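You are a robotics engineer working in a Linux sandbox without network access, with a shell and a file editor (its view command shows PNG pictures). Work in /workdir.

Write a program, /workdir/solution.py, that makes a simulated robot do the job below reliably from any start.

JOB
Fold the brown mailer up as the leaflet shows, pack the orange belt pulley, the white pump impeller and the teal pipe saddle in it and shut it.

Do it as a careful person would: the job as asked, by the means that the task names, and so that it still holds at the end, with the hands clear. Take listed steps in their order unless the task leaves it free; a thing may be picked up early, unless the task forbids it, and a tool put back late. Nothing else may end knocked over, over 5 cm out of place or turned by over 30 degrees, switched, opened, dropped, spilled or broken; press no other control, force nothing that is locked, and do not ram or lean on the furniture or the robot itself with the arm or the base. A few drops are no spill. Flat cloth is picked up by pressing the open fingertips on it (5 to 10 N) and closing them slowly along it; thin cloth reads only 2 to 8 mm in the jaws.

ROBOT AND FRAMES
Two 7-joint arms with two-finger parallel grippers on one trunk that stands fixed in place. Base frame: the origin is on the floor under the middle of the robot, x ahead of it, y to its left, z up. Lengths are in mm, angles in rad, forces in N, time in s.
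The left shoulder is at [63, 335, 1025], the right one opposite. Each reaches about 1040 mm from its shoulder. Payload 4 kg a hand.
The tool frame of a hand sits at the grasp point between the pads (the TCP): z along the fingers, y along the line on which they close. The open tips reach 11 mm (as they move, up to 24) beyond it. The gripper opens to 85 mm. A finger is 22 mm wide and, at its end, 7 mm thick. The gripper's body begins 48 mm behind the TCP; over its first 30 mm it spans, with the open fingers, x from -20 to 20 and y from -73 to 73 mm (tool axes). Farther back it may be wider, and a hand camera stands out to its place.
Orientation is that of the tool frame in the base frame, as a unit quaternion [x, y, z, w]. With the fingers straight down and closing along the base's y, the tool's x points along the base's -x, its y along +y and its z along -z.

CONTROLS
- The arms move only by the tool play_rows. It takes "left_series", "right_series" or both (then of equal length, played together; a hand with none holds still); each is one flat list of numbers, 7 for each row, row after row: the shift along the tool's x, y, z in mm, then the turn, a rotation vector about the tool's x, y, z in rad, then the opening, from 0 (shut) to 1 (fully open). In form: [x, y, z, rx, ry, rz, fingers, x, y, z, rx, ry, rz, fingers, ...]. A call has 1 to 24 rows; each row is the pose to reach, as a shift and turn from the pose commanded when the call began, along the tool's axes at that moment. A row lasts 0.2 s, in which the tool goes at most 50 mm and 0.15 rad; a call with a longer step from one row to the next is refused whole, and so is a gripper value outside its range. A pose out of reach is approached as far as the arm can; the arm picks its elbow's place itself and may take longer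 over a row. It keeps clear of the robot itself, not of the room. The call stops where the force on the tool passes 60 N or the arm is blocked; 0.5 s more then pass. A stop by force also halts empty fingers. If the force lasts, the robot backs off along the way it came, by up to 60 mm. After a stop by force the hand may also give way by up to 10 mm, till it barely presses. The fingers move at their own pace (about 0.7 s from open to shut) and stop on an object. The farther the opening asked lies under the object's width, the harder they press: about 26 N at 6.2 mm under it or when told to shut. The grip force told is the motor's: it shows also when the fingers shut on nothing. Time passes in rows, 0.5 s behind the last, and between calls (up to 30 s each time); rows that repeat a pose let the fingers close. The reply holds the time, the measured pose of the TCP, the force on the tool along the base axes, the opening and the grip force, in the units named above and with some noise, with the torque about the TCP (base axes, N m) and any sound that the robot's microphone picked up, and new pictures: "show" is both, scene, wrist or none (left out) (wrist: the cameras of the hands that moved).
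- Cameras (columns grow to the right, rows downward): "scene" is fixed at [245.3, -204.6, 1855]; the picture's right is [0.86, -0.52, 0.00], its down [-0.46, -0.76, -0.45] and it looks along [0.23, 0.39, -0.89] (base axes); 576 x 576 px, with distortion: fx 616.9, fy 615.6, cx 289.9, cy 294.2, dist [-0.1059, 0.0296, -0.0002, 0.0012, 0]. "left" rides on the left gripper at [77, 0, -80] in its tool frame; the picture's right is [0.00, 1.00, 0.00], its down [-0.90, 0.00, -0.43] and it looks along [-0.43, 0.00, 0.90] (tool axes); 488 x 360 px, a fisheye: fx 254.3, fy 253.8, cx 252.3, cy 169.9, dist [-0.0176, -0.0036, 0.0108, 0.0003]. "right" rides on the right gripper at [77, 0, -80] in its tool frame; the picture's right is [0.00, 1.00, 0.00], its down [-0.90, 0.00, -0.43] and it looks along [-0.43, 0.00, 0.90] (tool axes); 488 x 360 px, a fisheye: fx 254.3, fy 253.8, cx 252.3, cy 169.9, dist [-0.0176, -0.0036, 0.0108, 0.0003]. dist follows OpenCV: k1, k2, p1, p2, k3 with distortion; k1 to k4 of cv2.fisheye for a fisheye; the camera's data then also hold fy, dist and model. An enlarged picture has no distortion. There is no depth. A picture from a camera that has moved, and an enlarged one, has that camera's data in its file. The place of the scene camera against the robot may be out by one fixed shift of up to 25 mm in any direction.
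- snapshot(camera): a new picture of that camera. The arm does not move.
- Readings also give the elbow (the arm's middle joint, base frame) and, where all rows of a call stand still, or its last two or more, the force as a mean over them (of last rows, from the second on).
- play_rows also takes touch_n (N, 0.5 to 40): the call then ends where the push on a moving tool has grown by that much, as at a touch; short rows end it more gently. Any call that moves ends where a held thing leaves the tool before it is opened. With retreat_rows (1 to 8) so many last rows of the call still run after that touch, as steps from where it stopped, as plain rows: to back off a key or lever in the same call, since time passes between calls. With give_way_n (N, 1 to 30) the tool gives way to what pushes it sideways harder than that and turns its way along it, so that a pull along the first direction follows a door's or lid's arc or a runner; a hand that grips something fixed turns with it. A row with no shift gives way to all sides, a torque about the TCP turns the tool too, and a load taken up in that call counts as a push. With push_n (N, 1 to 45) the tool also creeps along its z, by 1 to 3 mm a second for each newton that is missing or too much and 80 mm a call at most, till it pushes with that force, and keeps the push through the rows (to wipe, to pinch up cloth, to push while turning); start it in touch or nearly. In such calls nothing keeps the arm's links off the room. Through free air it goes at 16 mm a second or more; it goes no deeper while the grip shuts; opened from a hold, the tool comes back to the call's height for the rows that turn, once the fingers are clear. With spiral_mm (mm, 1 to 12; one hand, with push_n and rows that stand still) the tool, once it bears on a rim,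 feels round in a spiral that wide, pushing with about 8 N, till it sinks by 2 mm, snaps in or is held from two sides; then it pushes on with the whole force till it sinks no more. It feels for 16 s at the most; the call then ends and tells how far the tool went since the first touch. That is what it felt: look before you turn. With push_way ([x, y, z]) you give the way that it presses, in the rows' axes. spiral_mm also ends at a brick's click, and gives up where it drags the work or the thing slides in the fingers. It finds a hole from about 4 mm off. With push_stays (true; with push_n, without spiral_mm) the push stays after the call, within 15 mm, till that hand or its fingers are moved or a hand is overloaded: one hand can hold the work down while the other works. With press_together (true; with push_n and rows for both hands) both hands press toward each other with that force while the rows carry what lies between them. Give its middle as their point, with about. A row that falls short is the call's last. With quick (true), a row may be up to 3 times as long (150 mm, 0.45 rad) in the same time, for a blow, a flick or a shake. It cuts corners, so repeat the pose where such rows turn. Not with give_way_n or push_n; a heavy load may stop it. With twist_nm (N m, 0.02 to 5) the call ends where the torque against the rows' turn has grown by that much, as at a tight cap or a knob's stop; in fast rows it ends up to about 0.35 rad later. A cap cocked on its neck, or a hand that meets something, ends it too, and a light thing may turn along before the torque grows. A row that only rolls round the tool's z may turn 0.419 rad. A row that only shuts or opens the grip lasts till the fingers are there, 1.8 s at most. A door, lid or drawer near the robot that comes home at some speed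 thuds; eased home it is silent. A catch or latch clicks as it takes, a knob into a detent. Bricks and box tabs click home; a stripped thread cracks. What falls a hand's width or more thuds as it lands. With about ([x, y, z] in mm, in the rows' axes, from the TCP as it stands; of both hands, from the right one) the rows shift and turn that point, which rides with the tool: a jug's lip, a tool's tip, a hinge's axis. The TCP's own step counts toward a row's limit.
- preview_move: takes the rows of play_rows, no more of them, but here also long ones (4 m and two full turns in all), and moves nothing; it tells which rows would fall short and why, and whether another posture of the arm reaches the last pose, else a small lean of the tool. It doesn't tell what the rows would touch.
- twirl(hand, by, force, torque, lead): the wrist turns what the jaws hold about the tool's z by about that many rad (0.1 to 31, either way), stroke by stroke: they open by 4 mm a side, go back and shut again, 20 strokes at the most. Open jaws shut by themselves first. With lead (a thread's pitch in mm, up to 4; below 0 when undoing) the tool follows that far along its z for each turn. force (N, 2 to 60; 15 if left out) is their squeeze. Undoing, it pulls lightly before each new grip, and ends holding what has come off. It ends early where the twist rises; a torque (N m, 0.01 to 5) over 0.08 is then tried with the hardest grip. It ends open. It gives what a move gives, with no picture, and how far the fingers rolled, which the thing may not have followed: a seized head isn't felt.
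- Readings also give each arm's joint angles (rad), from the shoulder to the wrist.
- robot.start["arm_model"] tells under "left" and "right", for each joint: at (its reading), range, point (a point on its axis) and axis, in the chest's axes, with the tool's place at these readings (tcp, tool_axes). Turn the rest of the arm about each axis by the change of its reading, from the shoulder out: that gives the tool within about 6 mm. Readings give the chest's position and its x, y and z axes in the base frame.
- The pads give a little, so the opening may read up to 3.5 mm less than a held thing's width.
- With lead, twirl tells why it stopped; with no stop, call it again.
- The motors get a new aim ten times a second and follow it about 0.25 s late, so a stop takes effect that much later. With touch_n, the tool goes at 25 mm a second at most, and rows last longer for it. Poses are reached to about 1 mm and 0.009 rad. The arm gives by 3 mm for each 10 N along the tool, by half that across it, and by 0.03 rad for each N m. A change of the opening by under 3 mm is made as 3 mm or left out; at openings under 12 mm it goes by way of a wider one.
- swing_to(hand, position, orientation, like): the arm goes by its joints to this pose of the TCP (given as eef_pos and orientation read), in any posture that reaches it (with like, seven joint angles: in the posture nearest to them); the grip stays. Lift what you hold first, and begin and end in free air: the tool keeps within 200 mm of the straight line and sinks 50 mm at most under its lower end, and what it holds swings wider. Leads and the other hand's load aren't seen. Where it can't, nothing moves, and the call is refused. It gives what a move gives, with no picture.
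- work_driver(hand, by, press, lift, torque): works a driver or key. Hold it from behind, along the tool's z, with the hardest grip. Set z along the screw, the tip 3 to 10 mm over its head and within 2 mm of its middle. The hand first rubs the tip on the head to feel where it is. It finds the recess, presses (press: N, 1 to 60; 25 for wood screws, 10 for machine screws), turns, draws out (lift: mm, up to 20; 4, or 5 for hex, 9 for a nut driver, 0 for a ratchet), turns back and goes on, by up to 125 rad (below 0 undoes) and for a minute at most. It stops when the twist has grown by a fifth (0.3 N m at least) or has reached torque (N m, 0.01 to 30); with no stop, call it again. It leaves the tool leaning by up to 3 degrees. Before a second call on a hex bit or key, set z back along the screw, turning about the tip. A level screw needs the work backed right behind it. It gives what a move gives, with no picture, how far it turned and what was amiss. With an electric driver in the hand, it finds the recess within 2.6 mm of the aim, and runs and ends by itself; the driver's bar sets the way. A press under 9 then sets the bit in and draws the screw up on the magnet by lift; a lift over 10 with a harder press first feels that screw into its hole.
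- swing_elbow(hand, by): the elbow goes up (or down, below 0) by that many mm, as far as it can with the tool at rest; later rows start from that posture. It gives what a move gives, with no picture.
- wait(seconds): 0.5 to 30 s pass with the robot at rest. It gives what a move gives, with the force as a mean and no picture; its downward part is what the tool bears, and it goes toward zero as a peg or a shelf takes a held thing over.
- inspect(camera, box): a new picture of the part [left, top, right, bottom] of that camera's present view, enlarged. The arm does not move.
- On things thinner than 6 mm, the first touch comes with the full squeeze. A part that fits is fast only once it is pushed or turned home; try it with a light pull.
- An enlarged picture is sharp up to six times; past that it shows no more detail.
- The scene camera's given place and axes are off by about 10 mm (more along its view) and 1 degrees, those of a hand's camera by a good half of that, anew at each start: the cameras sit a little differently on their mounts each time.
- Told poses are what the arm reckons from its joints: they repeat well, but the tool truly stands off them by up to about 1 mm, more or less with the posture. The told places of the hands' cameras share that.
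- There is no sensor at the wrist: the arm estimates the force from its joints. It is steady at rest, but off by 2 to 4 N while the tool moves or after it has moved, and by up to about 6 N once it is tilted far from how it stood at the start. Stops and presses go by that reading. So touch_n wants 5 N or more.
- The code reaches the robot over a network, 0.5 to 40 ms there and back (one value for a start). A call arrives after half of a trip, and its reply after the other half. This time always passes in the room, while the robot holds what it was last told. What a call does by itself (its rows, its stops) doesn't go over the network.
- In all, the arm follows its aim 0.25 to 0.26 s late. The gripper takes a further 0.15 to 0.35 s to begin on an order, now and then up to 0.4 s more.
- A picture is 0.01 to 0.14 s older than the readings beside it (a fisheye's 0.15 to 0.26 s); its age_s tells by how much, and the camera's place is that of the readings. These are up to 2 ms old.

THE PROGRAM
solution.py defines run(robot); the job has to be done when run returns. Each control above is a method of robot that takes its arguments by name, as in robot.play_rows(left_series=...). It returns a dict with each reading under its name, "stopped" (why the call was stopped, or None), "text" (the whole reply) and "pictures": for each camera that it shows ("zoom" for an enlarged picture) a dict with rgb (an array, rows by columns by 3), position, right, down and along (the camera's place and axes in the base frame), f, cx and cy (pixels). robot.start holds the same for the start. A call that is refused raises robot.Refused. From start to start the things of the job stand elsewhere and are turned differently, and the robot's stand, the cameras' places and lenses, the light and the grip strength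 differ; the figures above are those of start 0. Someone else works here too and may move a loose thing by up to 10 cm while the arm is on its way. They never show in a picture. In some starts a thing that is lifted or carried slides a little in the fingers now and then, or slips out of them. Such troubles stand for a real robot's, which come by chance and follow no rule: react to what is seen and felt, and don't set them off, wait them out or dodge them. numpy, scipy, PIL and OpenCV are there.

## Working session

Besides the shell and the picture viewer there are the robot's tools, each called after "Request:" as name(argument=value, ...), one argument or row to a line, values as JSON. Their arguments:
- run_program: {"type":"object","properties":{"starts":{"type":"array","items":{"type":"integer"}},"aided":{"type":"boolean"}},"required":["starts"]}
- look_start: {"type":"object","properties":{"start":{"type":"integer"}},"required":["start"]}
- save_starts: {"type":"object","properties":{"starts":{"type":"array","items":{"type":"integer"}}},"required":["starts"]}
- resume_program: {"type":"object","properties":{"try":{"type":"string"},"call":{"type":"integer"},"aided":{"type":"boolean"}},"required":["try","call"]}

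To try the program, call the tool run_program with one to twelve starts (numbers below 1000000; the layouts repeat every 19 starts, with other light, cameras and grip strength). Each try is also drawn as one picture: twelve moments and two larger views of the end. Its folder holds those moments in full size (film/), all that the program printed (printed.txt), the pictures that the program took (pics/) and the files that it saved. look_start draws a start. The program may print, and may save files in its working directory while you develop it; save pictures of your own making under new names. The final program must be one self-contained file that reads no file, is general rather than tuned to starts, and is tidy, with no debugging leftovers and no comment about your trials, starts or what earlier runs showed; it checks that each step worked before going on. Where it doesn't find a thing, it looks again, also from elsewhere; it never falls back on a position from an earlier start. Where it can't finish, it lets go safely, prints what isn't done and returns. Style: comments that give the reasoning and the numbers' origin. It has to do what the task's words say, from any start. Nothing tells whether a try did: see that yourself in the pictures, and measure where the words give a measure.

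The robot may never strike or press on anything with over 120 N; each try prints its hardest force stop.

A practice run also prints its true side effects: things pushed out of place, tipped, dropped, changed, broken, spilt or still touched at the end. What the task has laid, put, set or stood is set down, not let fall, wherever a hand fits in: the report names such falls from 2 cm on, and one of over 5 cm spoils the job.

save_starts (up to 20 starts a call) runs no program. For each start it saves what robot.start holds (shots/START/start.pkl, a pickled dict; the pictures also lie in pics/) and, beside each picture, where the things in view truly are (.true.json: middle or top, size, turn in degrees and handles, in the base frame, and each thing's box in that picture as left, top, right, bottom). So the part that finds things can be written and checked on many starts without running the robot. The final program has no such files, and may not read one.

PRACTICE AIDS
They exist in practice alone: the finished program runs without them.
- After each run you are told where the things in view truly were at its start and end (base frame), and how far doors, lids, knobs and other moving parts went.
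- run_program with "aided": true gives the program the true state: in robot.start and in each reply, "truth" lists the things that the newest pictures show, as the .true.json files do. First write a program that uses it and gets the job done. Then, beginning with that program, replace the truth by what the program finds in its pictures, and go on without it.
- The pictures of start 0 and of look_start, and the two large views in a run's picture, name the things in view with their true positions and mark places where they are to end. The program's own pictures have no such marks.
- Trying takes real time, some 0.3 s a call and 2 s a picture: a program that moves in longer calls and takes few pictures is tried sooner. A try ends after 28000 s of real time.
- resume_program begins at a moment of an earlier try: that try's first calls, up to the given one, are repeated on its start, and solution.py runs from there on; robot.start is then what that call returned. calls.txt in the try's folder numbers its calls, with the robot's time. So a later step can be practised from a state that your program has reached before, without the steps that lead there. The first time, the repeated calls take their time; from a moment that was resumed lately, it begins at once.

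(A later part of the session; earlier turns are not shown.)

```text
truly, at the end (base frame, mm): brown mailer middle [353.0, 169.0, 744.0], turned -92.0 degrees; orange belt pulley middle [597.0, -94.0, 752.0], turned -150.0 degrees; brown mailer inside top [357.0, 169.0, 745.0], turned -92.0 degrees; white pump impeller middle [632.0, -155.0, 752.0], turned -150.0 degrees; teal pipe saddle middle [667.0, -215.0, 752.0], turned -150.0 degrees; brown mailer front wall middle [275.0, 172.0, 767.0], turned to 37.6 degrees (shut 90.0, open 0.0); brown mailer right front ear middle [272.0, 65.0, 766.0], turned to 0.0 degrees (shut 90.0, open 0.0); brown mailer right outer wall middle [348.0, 47.0, 744.0], turned to 0.1 degrees (shut 90.0, open 0.0); brown mailer left front ear middle [280.0, 280.0, 766.0], turned to 0.0 degrees (shut 90.0, open 0.0); brown mailer right wall top middle [347.0, 10.0, 744.0], turned to 0.0 degrees (shut 90.0, open 0.0); brown mailer right inner wall middle [345.0, -27.0, 744.0], turned to 0.0 degrees (shut 90.0, open 0.0); brown mailer back wall middle [438.0, 166.0, 742.0], turned to 1.5 degrees (shut 90.0, open 0.0); brown mailer left back ear middle [441.0, 274.0, 742.0], turned to 0.0 degrees (shut 90.0, open 0.0); brown mailer left outer wall middle [357.0, 292.0, 744.0], turned to -0.3 degrees (shut 90.0, open 0.0); brown mailer right back ear middle [433.0, 59.0, 742.0], turned to 0.8 degrees (shut 90.0, open 0.0); brown mailer left lid wing middle [525.0, 265.0, 742.0], turned to 0.0 degrees (shut 90.0, open 0.0)
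truly, parts that move: brown mailer back wall turns from 90 (shut) to 0 (open) degrees: -0 at the start, -0 to 1.8 on the way, 1.5 at the end; brown mailer left back ear turns from 90 (shut) to 0 (open) degrees: 0 at the start, 0 to 0 on the way, 0 at the end; brown mailer left outer wall turns from 90 (shut) to 0 (open) degrees: -0 at the start, -0.3 to -0 on the way, -0.3 at the end; brown mailer lid turns from 90 (shut) to 0 (open) degrees: -0 at the start, -0.1 to -0 on the way, -0.1 at the end; brown mailer left wall top turns from 90 (shut) to 0 (open) degrees: -0 at the start, -0 to -0 on the way, 0 at the end; brown mailer front wall turns from 90 (shut) to 0 (open) degrees: -0 at the start, -0 to 63.9 on the way, 37.6 at the end; brown mailer left lid wing turns from 90 (shut) to 0 (open) degrees: 0 at the start, 0 to 0 on the way, 0 at the end; brown mailer left front ear turns from 90 (shut) to 0 (open) degrees: -0 at the start, -0 to -0 on the way, 0 at the end
Stopped: stopped in row 8 (right hand): the arm was blocked (forearm on the robot's body); the commanded pose is now the measured one. Not done: fold up its front and back; fold in its ears; roll over and lock its sides; pack the orange belt pulley; pack the white pump impeller; pack the teal pipe saddle; fold its tuck and wings; shut it.
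The right hand could not get right away: stopped in row 1 (right hand): the arm was blocked (forearm on the robot's body); the commanded pose is now the measured one
The left hand could not get right away: stopped in row 1 (right hand): the arm was blocked (hand on something outside); the commanded pose is now the measured one

start 224036: the program ran to its end; ended at 889 s after 418 calls; force stops 0; side effects: none; picture: runs/111_start224036/film.png
truly, at the start (base frame, mm): brown mailer middle [454.0, 175.0, 741.0], turned -84.0 degrees; orange belt pulley middle [704.0, -168.0, 752.0], turned 92.0 degrees; brown mailer inside top [458.0, 176.0, 743.0], turned -84.0 degrees; white pump impeller middle [634.0, -171.0, 752.0], turned 92.0 degrees; teal pipe saddle middle [565.0, -174.0, 752.0], turned 92.0 degrees; brown mailer left back ear middle [526.0, 291.0, 741.0], turned to 0.0 degrees (shut 90.0, open 0.0); brown mailer left outer wall middle [441.0, 297.0, 741.0], turned to -0.0 degrees (shut 90.0, open 0.0); brown mailer back wall middle [539.0, 184.0, 741.0], turned to -0.0 degrees (shut 90.0, open 0.0); brown mailer left wall top middle [437.0, 334.0, 741.0], turned to -0.0 degrees (shut 90.0, open 0.0); brown mailer left front ear middle [359.0, 274.0, 741.0], turned to -0.0 degrees (shut 90.0, open 0.0); brown mailer left lid wing middle [611.0, 294.0, 741.0], turned to 0.0 degrees (shut 90.0, open 0.0); brown mailer front wall middle [369.0, 167.0, 741.0], turned to -0.0 degrees (shut 90.0, open 0.0); brown mailer left inner wall middle [434.0, 371.0, 741.0], turned to -0.0 degrees (shut 90.0, open 0.0); brown mailer lid middle [622.0, 193.0, 741.0], turned to -0.0 degrees (shut 90.0, open 0.0); brown mailer right back ear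 middle [549.0, 77.0, 741.0], turned to 0.0 degrees (shut 90.0, open 0.0); brown mailer right outer wall middle [467.0, 54.0, 741.0], turned to -0.0 degrees (shut 90.0, open 0.0)
truly, at the end (base frame, mm): brown mailer middle [486.0, 109.0, 741.0], turned -90.0 degrees; orange belt pulley middle [500.0, 66.0, 751.0], turned 176.0 degrees; brown mailer inside top [490.0, 109.0, 743.0], turned -90.0 degrees; teal pipe saddle middle [468.0, 108.0, 751.0], turned -91.0 degrees; grey order tray middle [634.0, -171.0, 744.0], turned 92.0 degrees; brown mailer right wall top middle [486.0, 23.0, 809.0], turned to 91.3 degrees (shut 90.0, open 0.0); brown mailer left wall top middle [487.0, 194.0, 809.0], turned to 93.0 degrees (shut 90.0, open 0.0); brown mailer right outer wall middle [486.0, 20.0, 776.0], turned to 89.6 degrees (shut 90.0, open 0.0); brown mailer left outer wall middle [487.0, 197.0, 776.0], turned to 89.6 degrees (shut 90.0, open 0.0); brown mailer right front ear middle [456.0, 24.0, 774.0], turned to 89.4 degrees (shut 90.0, open 0.0); brown mailer right lid wing middle [488.0, 31.0, 782.0], turned to 89.1 degrees (shut 90.0, open 0.0); brown mailer left lid wing middle [489.0, 186.0, 782.0], turned to 89.1 degrees (shut 90.0, open 0.0); brown mailer right inner wall middle [486.0, 27.0, 776.0], turned to 88.1 degrees (shut 90.0, open 0.0); brown mailer left inner wall middle [487.0, 190.0, 776.0], turned to 86.4 degrees (shut 90.0, open 0.0); blue cloth middle [764.0, 615.0, 763.0], its own corners [[687.0, 638.0, 741.0], [694.0, 526.0, 747.0], [841.0, 649.0, 741.0], [748.0, 676.0, 758.0]], 21% lying open
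truly, parts that move: brown mailer left back ear turns from 90 (shut) to 0 (open) degrees: 0 at the start, -48.8 to 157.8 on the way, 89.5 at the end; brown mailer left outer wall turns from 90 (shut) to 0 (open) degrees: -0 at the start, -0 to 90.4 on the way, 89.6 at the end; brown mailer back wall turns from 90 (shut) to 0 (open) degrees: -0 at the start, -2.1 to 153.8 on the way, 91.1 at the end; brown mailer left wall top turns from 90 (shut) to 0 (open) degrees: -0 at the start, -0 to 98.9 on the way, 93 at the end; brown mailer left front ear turns from 90 (shut) to 0 (open) degrees: -0 at the start, -0 to 155.9 on the way, 89.4 at the end; brown mailer left lid wing turns from 90 (shut) to 0 (open) degrees: 0 at the start, 0 to 152.4 on the way, 89.1 at the end; brown mailer front wall turns from 90 (shut) to 0 (open) degrees: -0 at the start, -15.1 to 90.6 on the way, 89.3 at the end; brown mailer left inner wall turns from 90 (shut) to 0 (open) degrees: -0 at the start, -0 to 109.6 on the way, 86.4 at the end
white pump impeller: the white pump impeller is not in the jaws
The mailer is folded, packed and shut.

start 504477: the program ran to its end; ended at 846 s after 393 calls; force stops 0; side effects: none; picture: runs/111_start504477/film.png
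truly, at the start (base frame, mm): brown mailer middle [390.0, 113.0, 741.0], turned -48.0 degrees; orange belt pulley middle [398.0, -281.0, 752.0], turned 48.0 degrees; brown mailer inside top [393.0, 115.0, 743.0], turned -48.0 degrees; white pump impeller middle [346.0, -234.0, 752.0], turned 48.0 degrees; teal pipe saddle middle [295.0, -187.0, 752.0], turned 48.0 degrees; brown mailer right back ear middle [525.0, 90.0, 741.0], turned to 0.0 degrees (shut 90.0, open 0.0); brown mailer right lid wing middle [584.0, 151.0, 741.0], turned to 0.0 degrees (shut 90.0, open 0.0); brown mailer back wall middle [453.0, 170.0, 741.0], turned to -0.0 degrees (shut 90.0, open 0.0); brown mailer lid middle [515.0, 227.0, 741.0], turned to -0.0 degrees (shut 90.0, open 0.0); grey order tray middle [346.0, -234.0, 744.0], turned 48.0 degrees; brown mailer right outer wall middle [472.0, 22.0, 741.0], turned to -0.0 degrees (shut 90.0, open 0.0); brown mailer tuck flap middle [575.0, 281.0, 741.0], turned to -0.0 degrees (shut 90.0, open 0.0); brown mailer right wall top middle [498.0, -6.0, 741.0], turned to -0.0 degrees (shut 90.0, open 0.0); brown mailer left lid wing middle [446.0, 302.0, 741.0], turned to 0.0 degrees (shut 90.0, open 0.0); brown mailer left back ear middle [380.0, 249.0, 741.0], turned to 0.0 degrees (shut 90.0, open 0.0); brown mailer right inner wall middle [522.0, -32.0, 741.0], turned to -0.0 degrees (shut 90.0, open 0.0)
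truly, at the end (base frame, mm): brown mailer middle [483.0, 106.0, 741.0], turned -91.0 degrees; orange belt pulley middle [497.0, 62.0, 751.0], turned 102.0 degrees; teal pipe saddle middle [454.0, 106.0, 751.0], turned 89.0 degrees; blue cloth middle [614.0, 565.0, 763.0], its own corners [[537.0, 588.0, 741.0], [544.0, 476.0, 747.0], [691.0, 599.0, 741.0], [598.0, 626.0, 758.0]], 21% lying open; grey order tray middle [346.0, -234.0, 744.0], turned 48.0 degrees; brown mailer left wall top middle [484.0, 191.0, 809.0], turned to 92.8 degrees (shut 90.0, open 0.0); brown mailer right wall top middle [482.0, 21.0, 810.0], turned to 87.9 degrees (shut 90.0, open 0.0); brown mailer left outer wall middle [484.0, 195.0, 776.0], turned to 89.6 degrees (shut 90.0, open 0.0); brown mailer right outer wall middle [481.0, 18.0, 776.0], turned to 89.6 degrees (shut 90.0, open 0.0); brown mailer left lid wing middle [484.0, 184.0, 786.0], turned to 89.1 degrees (shut 90.0, open 0.0); brown mailer right lid wing middle [482.0, 29.0, 786.0], turned to 89.7 degrees (shut 90.0, open 0.0); brown mailer right inner wall middle [482.0, 25.0, 777.0], turned to 91.5 degrees (shut 90.0, open 0.0)
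truly, parts that move: brown mailer right back ear turns from 90 (shut) to 0 (open) degrees: 0 at the start, -48.6 to 158.3 on the way, 89.4 at the end; brown mailer right lid wing turns from 90 (shut) to 0 (open) degrees: 0 at the start, -11.8 to 153 on the way, 89.7 at the end; brown mailer back wall turns from 90 (shut) to 0 (open) degrees: -0 at the start, -0 to 153.7 on the way, 91 at the end; brown mailer lid turns from 90 (shut) to 0 (open) degrees: -0 at the start, -30.2 to 87.9 on the way, 87.8 at the end; brown mailer right outer wall turns from 90 (shut) to 0 (open) degrees: -0 at the start, -0.1 to 90.4 on the way, 89.6 at the end; brown mailer tuck flap turns from 90 (shut) to 0 (open) degrees: -0 at the start, -1.8 to 124.2 on the way, 91.8 at the end; brown mailer right wall top turns from 90 (shut) to 0 (open) degrees: -0 at the start, -0 to 96.2 on the way, 87.9 at the end; brown mailer left lid wing turns from 90 (shut) to 0 (open) degrees: 0 at the start, 0 to 151.7 on the way, 89.1 at the end
The mailer is folded, packed and shut.

start 825427: the program ran to its end; ended at 867 s after 401 calls; force stops 0; side effects: none; picture: runs/111_start825427/film.png
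truly, at the start (base frame, mm): brown mailer middle [385.0, 143.0, 741.0], turned -37.0 degrees; orange belt pulley middle [521.0, -116.0, 752.0], turned -172.0 degrees; brown mailer inside top [388.0, 146.0, 743.0], turned -37.0 degrees; white pump impeller middle [530.0, -185.0, 752.0], turned -172.0 degrees; teal pipe saddle middle [539.0, -254.0, 752.0], turned -172.0 degrees; grey order tray middle [530.0, -185.0, 744.0], turned -172.0 degrees; brown mailer lid middle [486.0, 279.0, 741.0], turned to -0.0 degrees (shut 90.0, open 0.0); brown mailer back wall middle [436.0, 212.0, 741.0], turned to -0.0 degrees (shut 90.0, open 0.0); brown mailer right lid wing middle [568.0, 218.0, 741.0], turned to 0.0 degrees (shut 90.0, open 0.0); brown mailer right back ear middle [522.0, 147.0, 741.0], turned to 0.0 degrees (shut 90.0, open 0.0); brown mailer tuck flap middle [534.0, 344.0, 741.0], turned to -0.0 degrees (shut 90.0, open 0.0); brown mailer left lid wing middle [404.0, 340.0, 741.0], turned to 0.0 degrees (shut 90.0, open 0.0); brown mailer right outer wall middle [484.0, 70.0, 741.0], turned to -0.0 degrees (shut 90.0, open 0.0); brown mailer left back ear middle [349.0, 275.0, 741.0], turned to 0.0 degrees (shut 90.0, open 0.0); brown mailer right wall top middle [514.0, 48.0, 741.0], turned to -0.0 degrees (shut 90.0, open 0.0); brown mailer right inner wall middle [543.0, 26.0, 741.0], turned to -0.0 degrees (shut 90.0, open 0.0)
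truly, at the end (base frame, mm): brown mailer middle [482.0, 106.0, 741.0], turned -91.0 degrees; orange belt pulley middle [497.0, 65.0, 751.0], turned -143.0 degrees; brown mailer inside top [486.0, 106.0, 743.0], turned -91.0 degrees; teal pipe saddle middle [464.0, 104.0, 751.0], turned -90.0 degrees; grey order tray middle [530.0, -185.0, 744.0], turned -172.0 degrees; blue cloth middle [618.0, 565.0, 761.0], its own corners [[537.0, 588.0, 741.0], [544.0, 477.0, 747.0], [692.0, 602.0, 741.0], [601.0, 623.0, 760.0]], 24% lying open; brown mailer right wall top middle [480.0, 21.0, 809.0], turned to 90.7 degrees (shut 90.0, open 0.0); brown mailer left wall top middle [484.0, 191.0, 809.0], turned to 92.9 degrees (shut 90.0, open 0.0); brown mailer right outer wall middle [480.0, 17.0, 776.0], turned to 89.6 degrees (shut 90.0, open 0.0); brown mailer left outer wall middle [484.0, 194.0, 776.0], turned to 89.6 degrees (shut 90.0, open 0.0); brown mailer right lid wing middle [483.0, 29.0, 783.0], turned to 89.1 degrees (shut 90.0, open 0.0); brown mailer left lid wing middle [486.0, 183.0, 783.0], turned to 89.1 degrees (shut 90.0, open 0.0); brown mailer right inner wall middle [480.0, 25.0, 776.0], turned to 88.7 degrees (shut 90.0, open 0.0); brown mailer left inner wall middle [484.0, 187.0, 776.0], turned to 86.5 degrees (shut 90.0, open 0.0)
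truly, parts that move: brown mailer lid turns from 90 (shut) to 0 (open) degrees: -0 at the start, -30.7 to 91.5 on the way, 91.4 at the end; brown mailer back wall turns from 90 (shut) to 0 (open) degrees: -0 at the start, -0 to 154 on the way, 90.9 at the end; brown mailer right lid wing turns from 90 (shut) to 0 (open) degrees: 0 at the start, -11.7 to 149.7 on the way, 89.1 at the end; brown mailer right back ear turns from 90 (shut) to 0 (open) degrees: 0 at the start, -49.5 to 153.1 on the way, 89.5 at the end; brown mailer tuck flap turns from 90 (shut) to 0 (open) degrees: -0 at the start, -1.6 to 123.7 on the way, 88.2 at the end; brown mailer left lid wing turns from 90 (shut) to 0 (open) degrees: 0 at the start, 0 to 150.9 on the way, 89.1 at the end; brown mailer right outer wall turns from 90 (shut) to 0 (open) degrees: -0 at the start, -0.1 to 90.4 on the way, 89.6 at the end; brown mailer left back ear turns from 90 (shut) to 0 (open) degrees: 0 at the start, -49.5 to 156.8 on the way, 89.5 at the end
The mailer is folded, packed and shut.

start 828888: the program ran to its end; ended at 842 s after 396 calls; force stops 0; side effects: none; picture: runs/111_start828888/film.png
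truly, at the start (base frame, mm): brown mailer middle [502.0, 77.0, 741.0], turned -108.0 degrees; orange belt pulley middle [444.0, -357.0, 752.0], turned -32.0 degrees; brown mailer inside top [506.0, 76.0, 743.0], turned -108.0 degrees; white pump impeller middle [481.0, -298.0, 752.0], turned -32.0 degrees; teal pipe saddle middle [518.0, -239.0, 752.0], turned -32.0 degrees; grey order tray middle [481.0, -298.0, 744.0], turned -32.0 degrees; brown mailer front wall middle [421.0, 103.0, 741.0], turned to 0.0 degrees (shut 90.0, open 0.0); brown mailer right front ear middle [389.0, 0.0, 741.0], turned to -0.0 degrees (shut 90.0, open 0.0); brown mailer right outer wall middle [465.0, -39.0, 741.0], turned to -0.0 degrees (shut 90.0, open 0.0); brown mailer back wall middle [584.0, 52.0, 741.0], turned to -0.0 degrees (shut 90.0, open 0.0); brown mailer right wall top middle [454.0, -75.0, 741.0], turned to -0.0 degrees (shut 90.0, open 0.0); brown mailer left front ear middle [454.0, 205.0, 741.0], turned to -0.0 degrees (shut 90.0, open 0.0); brown mailer right back ear middle [549.0, -51.0, 741.0], turned to 0.0 degrees (shut 90.0, open 0.0); brown mailer left outer wall middle [539.0, 194.0, 741.0], turned to -0.0 degrees (shut 90.0, open 0.0); brown mailer right inner wall middle [443.0, -110.0, 741.0], turned to -0.0 degrees (shut 90.0, open 0.0); brown mailer left back ear middle [614.0, 155.0, 741.0], turned to 0.0 degrees (shut 90.0, open 0.0)
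truly, at the end (base frame, mm): brown mailer middle [483.0, 119.0, 741.0], turned -91.0 degrees; orange belt pulley middle [498.0, 79.0, 751.0], turned 22.0 degrees; brown mailer inside top [487.0, 119.0, 743.0], turned -91.0 degrees; teal pipe saddle middle [456.0, 121.0, 751.0], turned 89.0 degrees; grey order tray middle [481.0, -298.0, 744.0], turned -32.0 degrees; blue cloth middle [714.0, 515.0, 763.0], its own corners [[637.0, 538.0, 741.0], [644.0, 426.0, 747.0], [791.0, 549.0, 741.0], [698.0, 576.0, 758.0]], 21% lying open; brown mailer right wall top middle [481.0, 34.0, 809.0], turned to 90.8 degrees (shut 90.0, open 0.0); brown mailer left wall top middle [485.0, 204.0, 809.0], turned to 92.7 degrees (shut 90.0, open 0.0); brown mailer right outer wall middle [481.0, 30.0, 776.0], turned to 89.6 degrees (shut 90.0, open 0.0); brown mailer left outer wall middle [485.0, 207.0, 776.0], turned to 89.6 degrees (shut 90.0, open 0.0); brown mailer right lid wing middle [483.0, 41.0, 782.0], turned to 89.1 degrees (shut 90.0, open 0.0); brown mailer right front ear middle [452.0, 34.0, 774.0], turned to 89.4 degrees (shut 90.0, open 0.0); brown mailer left lid wing middle [487.0, 196.0, 782.0], turned to 89.1 degrees (shut 90.0, open 0.0); brown mailer right inner wall middle [481.0, 37.0, 776.0], turned to 88.6 degrees (shut 90.0, open 0.0); brown mailer left inner wall middle [485.0, 200.0, 776.0], turned to 86.7 degrees (shut 90.0, open 0.0)
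truly, parts that move: brown mailer front wall turns from 90 (shut) to 0 (open) degrees: 0 at the start, -16.9 to 91.3 on the way, 89.3 at the end; brown mailer right front ear turns from 90 (shut) to 0 (open) degrees: -0 at the start, -0 to 155.5 on the way, 89.4 at the end; brown mailer right outer wall turns from 90 (shut) to 0 (open) degrees: -0 at the start, -0.1 to 90.4 on the way, 89.6 at the end; brown mailer back wall turns from 90 (shut) to 0 (open) degrees: -0 at the start, -0.1 to 153.9 on the way, 91.1 at the end; brown mailer right wall top turns from 90 (shut) to 0 (open) degrees: -0 at the start, -0 to 97 on the way, 90.8 at the end; brown mailer left front ear turns from 90 (shut) to 0 (open) degrees: -0 at the start, -0 to 155.4 on the way, 89.4 at the end; brown mailer right back ear turns from 90 (shut) to 0 (open) degrees: 0 at the start, -49.4 to 158.4 on the way, 89.4 at the end; brown mailer left outer wall turns from 90 (shut) to 0 (open) degrees: -0 at the start, -0 to 90.4 on the way, 89.6 at the end
The mailer is folded, packed and shut.

start 554824: the program ran to its end; ended at 835 s after 392 calls; force stops 0; side effects: none; picture: runs/111_start554824/film.png
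truly, at the start (base frame, mm): brown mailer middle [444.0, 212.0, 741.0], turned -93.0 degrees; orange belt pulley middle [442.0, -139.0, 752.0], turned -95.0 degrees; brown mailer inside top [448.0, 212.0, 743.0], turned -93.0 degrees; white pump impeller middle [512.0, -146.0, 752.0], turned -95.0 degrees; teal pipe saddle middle [581.0, -152.0, 752.0], turned -95.0 degrees; grey order tray middle [512.0, -146.0, 744.0], turned -95.0 degrees; brown mailer left back ear middle [533.0, 315.0, 741.0], turned to 0.0 degrees (shut 90.0, open 0.0); brown mailer back wall middle [529.0, 208.0, 741.0], turned to -0.0 degrees (shut 90.0, open 0.0); brown mailer left outer wall middle [449.0, 334.0, 741.0], turned to -0.0 degrees (shut 90.0, open 0.0); brown mailer left lid wing middle [617.0, 306.0, 741.0], turned to 0.0 degrees (shut 90.0, open 0.0); brown mailer left wall top middle [451.0, 371.0, 741.0], turned to -0.0 degrees (shut 90.0, open 0.0); brown mailer lid middle [613.0, 204.0, 741.0], turned to -0.0 degrees (shut 90.0, open 0.0); brown mailer left inner wall middle [453.0, 408.0, 741.0], turned to -0.0 degrees (shut 90.0, open 0.0); brown mailer left front ear middle [365.0, 323.0, 741.0], turned to -0.0 degrees (shut 90.0, open 0.0); brown mailer front wall middle [359.0, 216.0, 741.0], turned to 0.0 degrees (shut 90.0, open 0.0); brown mailer right back ear middle [523.0, 100.0, 741.0], turned to 0.0 degrees (shut 90.0, open 0.0)
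truly, at the end (base frame, mm): brown mailer middle [483.0, 109.0, 741.0], turned -91.0 degrees; orange belt pulley middle [499.0, 69.0, 751.0], turned -65.0 degrees; brown mailer inside top [487.0, 109.0, 743.0], turned -91.0 degrees; teal pipe saddle middle [460.0, 110.0, 751.0], turned 89.0 degrees; grey order tray middle [512.0, -146.0, 744.0], turned -95.0 degrees; brown mailer left wall top middle [485.0, 195.0, 809.0], turned to 93.0 degrees (shut 90.0, open 0.0); brown mailer right wall top middle [482.0, 24.0, 809.0], turned to 90.8 degrees (shut 90.0, open 0.0); blue cloth middle [714.0, 615.0, 763.0], its own corners [[637.0, 638.0, 741.0], [644.0, 526.0, 747.0], [791.0, 649.0, 741.0], [698.0, 676.0, 758.0]], 21% lying open; brown mailer left outer wall middle [485.0, 198.0, 776.0], turned to 89.6 degrees (shut 90.0, open 0.0); brown mailer right outer wall middle [481.0, 21.0, 776.0], turned to 89.6 degrees (shut 90.0, open 0.0); brown mailer left lid wing middle [486.0, 187.0, 782.0], turned to 89.2 degrees (shut 90.0, open 0.0); brown mailer right lid wing middle [484.0, 32.0, 782.0], turned to 89.1 degrees (shut 90.0, open 0.0); brown mailer right front ear middle [452.0, 25.0, 774.0], turned to 89.4 degrees (shut 90.0, open 0.0); brown mailer left inner wall middle [484.0, 191.0, 776.0], turned to 86.4 degrees (shut 90.0, open 0.0); brown mailer right inner wall middle [482.0, 28.0, 776.0], turned to 88.6 degrees (shut 90.0, open 0.0)
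truly, parts that move: brown mailer left back ear turns from 90 (shut) to 0 (open) degrees: 0 at the start, -47.8 to 157.9 on the way, 89.5 at the end; brown mailer back wall turns from 90 (shut) to 0 (open) degrees: -0 at the start, -1 to 153.5 on the way, 91.1 at the end; brown mailer left outer wall turns from 90 (shut) to 0 (open) degrees: -0 at the start, -0 to 90.4 on the way, 89.6 at the end; brown mailer left lid wing turns from 90 (shut) to 0 (open) degrees: 0 at the start, 0 to 152 on the way, 89.2 at the end; brown mailer left wall top turns from 90 (shut) to 0 (open) degrees: -0 at the start, -0 to 98.7 on the way, 93 at the end; brown mailer lid turns from 90 (shut) to 0 (open) degrees: -0 at the start, -29.9 to 91.5 on the way, 91.4 at the end; brown mailer left inner wall turns from 90 (shut) to 0 (open) degrees: -0 at the start, -0 to 110.2 on the way, 86.4 at the end; brown mailer left front ear turns from 90 (shut) to 0 (open) degrees: -0 at the start, -0 to 157.1 on the way, 89.6 at the end
The mailer is folded, packed and shut.

start 179666: the program ran to its end; ended at 859 s after 400 calls; force stops 0; side effects: none; picture: runs/111_start179666/film.png
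truly, at the start (base frame, mm): brown mailer middle [477.0, 189.0, 741.0], turned -72.0 degrees; orange belt pulley middle [555.0, -273.0, 752.0], turned -44.0 degrees; brown mailer inside top [481.0, 190.0, 743.0], turned -72.0 degrees; white pump impeller middle [604.0, -223.0, 752.0], turned -44.0 degrees; teal pipe saddle middle [652.0, -173.0, 752.0], turned -44.0 degrees; brown mailer back wall middle [558.0, 216.0, 741.0], turned to -0.0 degrees (shut 90.0, open 0.0); brown mailer right back ear middle [591.0, 113.0, 741.0], turned to 0.0 degrees (shut 90.0, open 0.0); brown mailer right outer wall middle [516.0, 73.0, 741.0], turned to -0.0 degrees (shut 90.0, open 0.0); brown mailer front wall middle [396.0, 162.0, 741.0], turned to 0.0 degrees (shut 90.0, open 0.0); brown mailer right wall top middle [528.0, 37.0, 741.0], turned to -0.0 degrees (shut 90.0, open 0.0); brown mailer right front ear middle [431.0, 60.0, 741.0], turned to -0.0 degrees (shut 90.0, open 0.0); brown mailer lid middle [638.0, 242.0, 741.0], turned to -0.0 degrees (shut 90.0, open 0.0); brown mailer right lid wing middle [670.0, 145.0, 741.0], turned to 0.0 degrees (shut 90.0, open 0.0); brown mailer left back ear middle [523.0, 318.0, 741.0], turned to 0.0 degrees (shut 90.0, open 0.0); brown mailer right inner wall middle [539.0, 3.0, 741.0], turned to -0.0 degrees (shut 90.0, open 0.0); brown mailer left outer wall middle [439.0, 305.0, 741.0], turned to -0.0 degrees (shut 90.0, open 0.0)
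truly, at the end (base frame, mm): brown mailer middle [484.0, 108.0, 741.0], turned -91.0 degrees; orange belt pulley middle [496.0, 66.0, 751.0], turned 9.0 degrees; brown mailer inside top [488.0, 108.0, 743.0], turned -91.0 degrees; teal pipe saddle middle [457.0, 109.0, 751.0], turned 89.0 degrees; grey order tray middle [604.0, -223.0, 744.0], turned -44.0 degrees; brown mailer right wall top middle [483.0, 23.0, 809.0], turned to 91.1 degrees (shut 90.0, open 0.0); brown mailer left wall top middle [485.0, 193.0, 809.0], turned to 93.3 degrees (shut 90.0, open 0.0); brown mailer right outer wall middle [483.0, 19.0, 776.0], turned to 89.6 degrees (shut 90.0, open 0.0); brown mailer left outer wall middle [486.0, 196.0, 776.0], turned to 89.6 degrees (shut 90.0, open 0.0); brown mailer right lid wing middle [485.0, 31.0, 782.0], turned to 89.3 degrees (shut 90.0, open 0.0); brown mailer right front ear middle [454.0, 23.0, 774.0], turned to 89.4 degrees (shut 90.0, open 0.0); brown mailer right inner wall middle [483.0, 27.0, 776.0], turned to 88.3 degrees (shut 90.0, open 0.0); brown mailer left lid wing middle [487.0, 185.0, 782.0], turned to 89.7 degrees (shut 90.0, open 0.0); brown mailer left inner wall middle [485.0, 189.0, 776.0], turned to 86.1 degrees (shut 90.0, open 0.0); blue cloth middle [763.0, 615.0, 763.0], its own corners [[687.0, 639.0, 741.0], [694.0, 526.0, 747.0], [841.0, 649.0, 741.0], [748.0, 677.0, 758.0]], 21% lying open
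truly, parts that move: brown mailer back wall turns from 90 (shut) to 0 (open) degrees: -0 at the start, -1.7 to 152.6 on the way, 91.1 at the end; brown mailer right back ear turns from 90 (shut) to 0 (open) degrees: 0 at the start, -44.1 to 156.7 on the way, 89.5 at the end; brown mailer right outer wall turns from 90 (shut) to 0 (open) degrees: -0 at the start, -0 to 90.4 on the way, 89.6 at the end; brown mailer front wall turns from 90 (shut) to 0 (open) degrees: 0 at the start, -16.3 to 90.1 on the way, 89.3 at the end; brown mailer right wall top turns from 90 (shut) to 0 (open) degrees: -0 at the start, -0 to 97.2 on the way, 91.1 at the end; brown mailer right front ear turns from 90 (shut) to 0 (open) degrees: -0 at the start, -0 to 158.5 on the way, 89.4 at the end; brown mailer lid turns from 90 (shut) to 0 (open) degrees: -0 at the start, -29.5 to 91.5 on the way, 91.4 at the end; brown mailer right lid wing turns from 90 (shut) to 0 (open) degrees: 0 at the start, -11.8 to 153.2 on the way, 89.3 at the end
The mailer is folded, packed and shut.
```

```bash
cd /workdir && ls src && wc -l src/*.py
```

```text
a_base.py
b_mailer.py
c_arms.py
d_eyes.py
f_job.py
g_walls.py
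h_sides.py
i_pack.py
j_lid.py
k_run.py
   53 src/a_base.py
  123 src/b_mailer.py
  294 src/c_arms.py
  292 src/d_eyes.py
  156 src/f_job.py
  171 src/g_walls.py
  223 src/h_sides.py
  218 src/i_pack.py
  119 src/j_lid.py
   66 src/k_run.py
 1715 total
```

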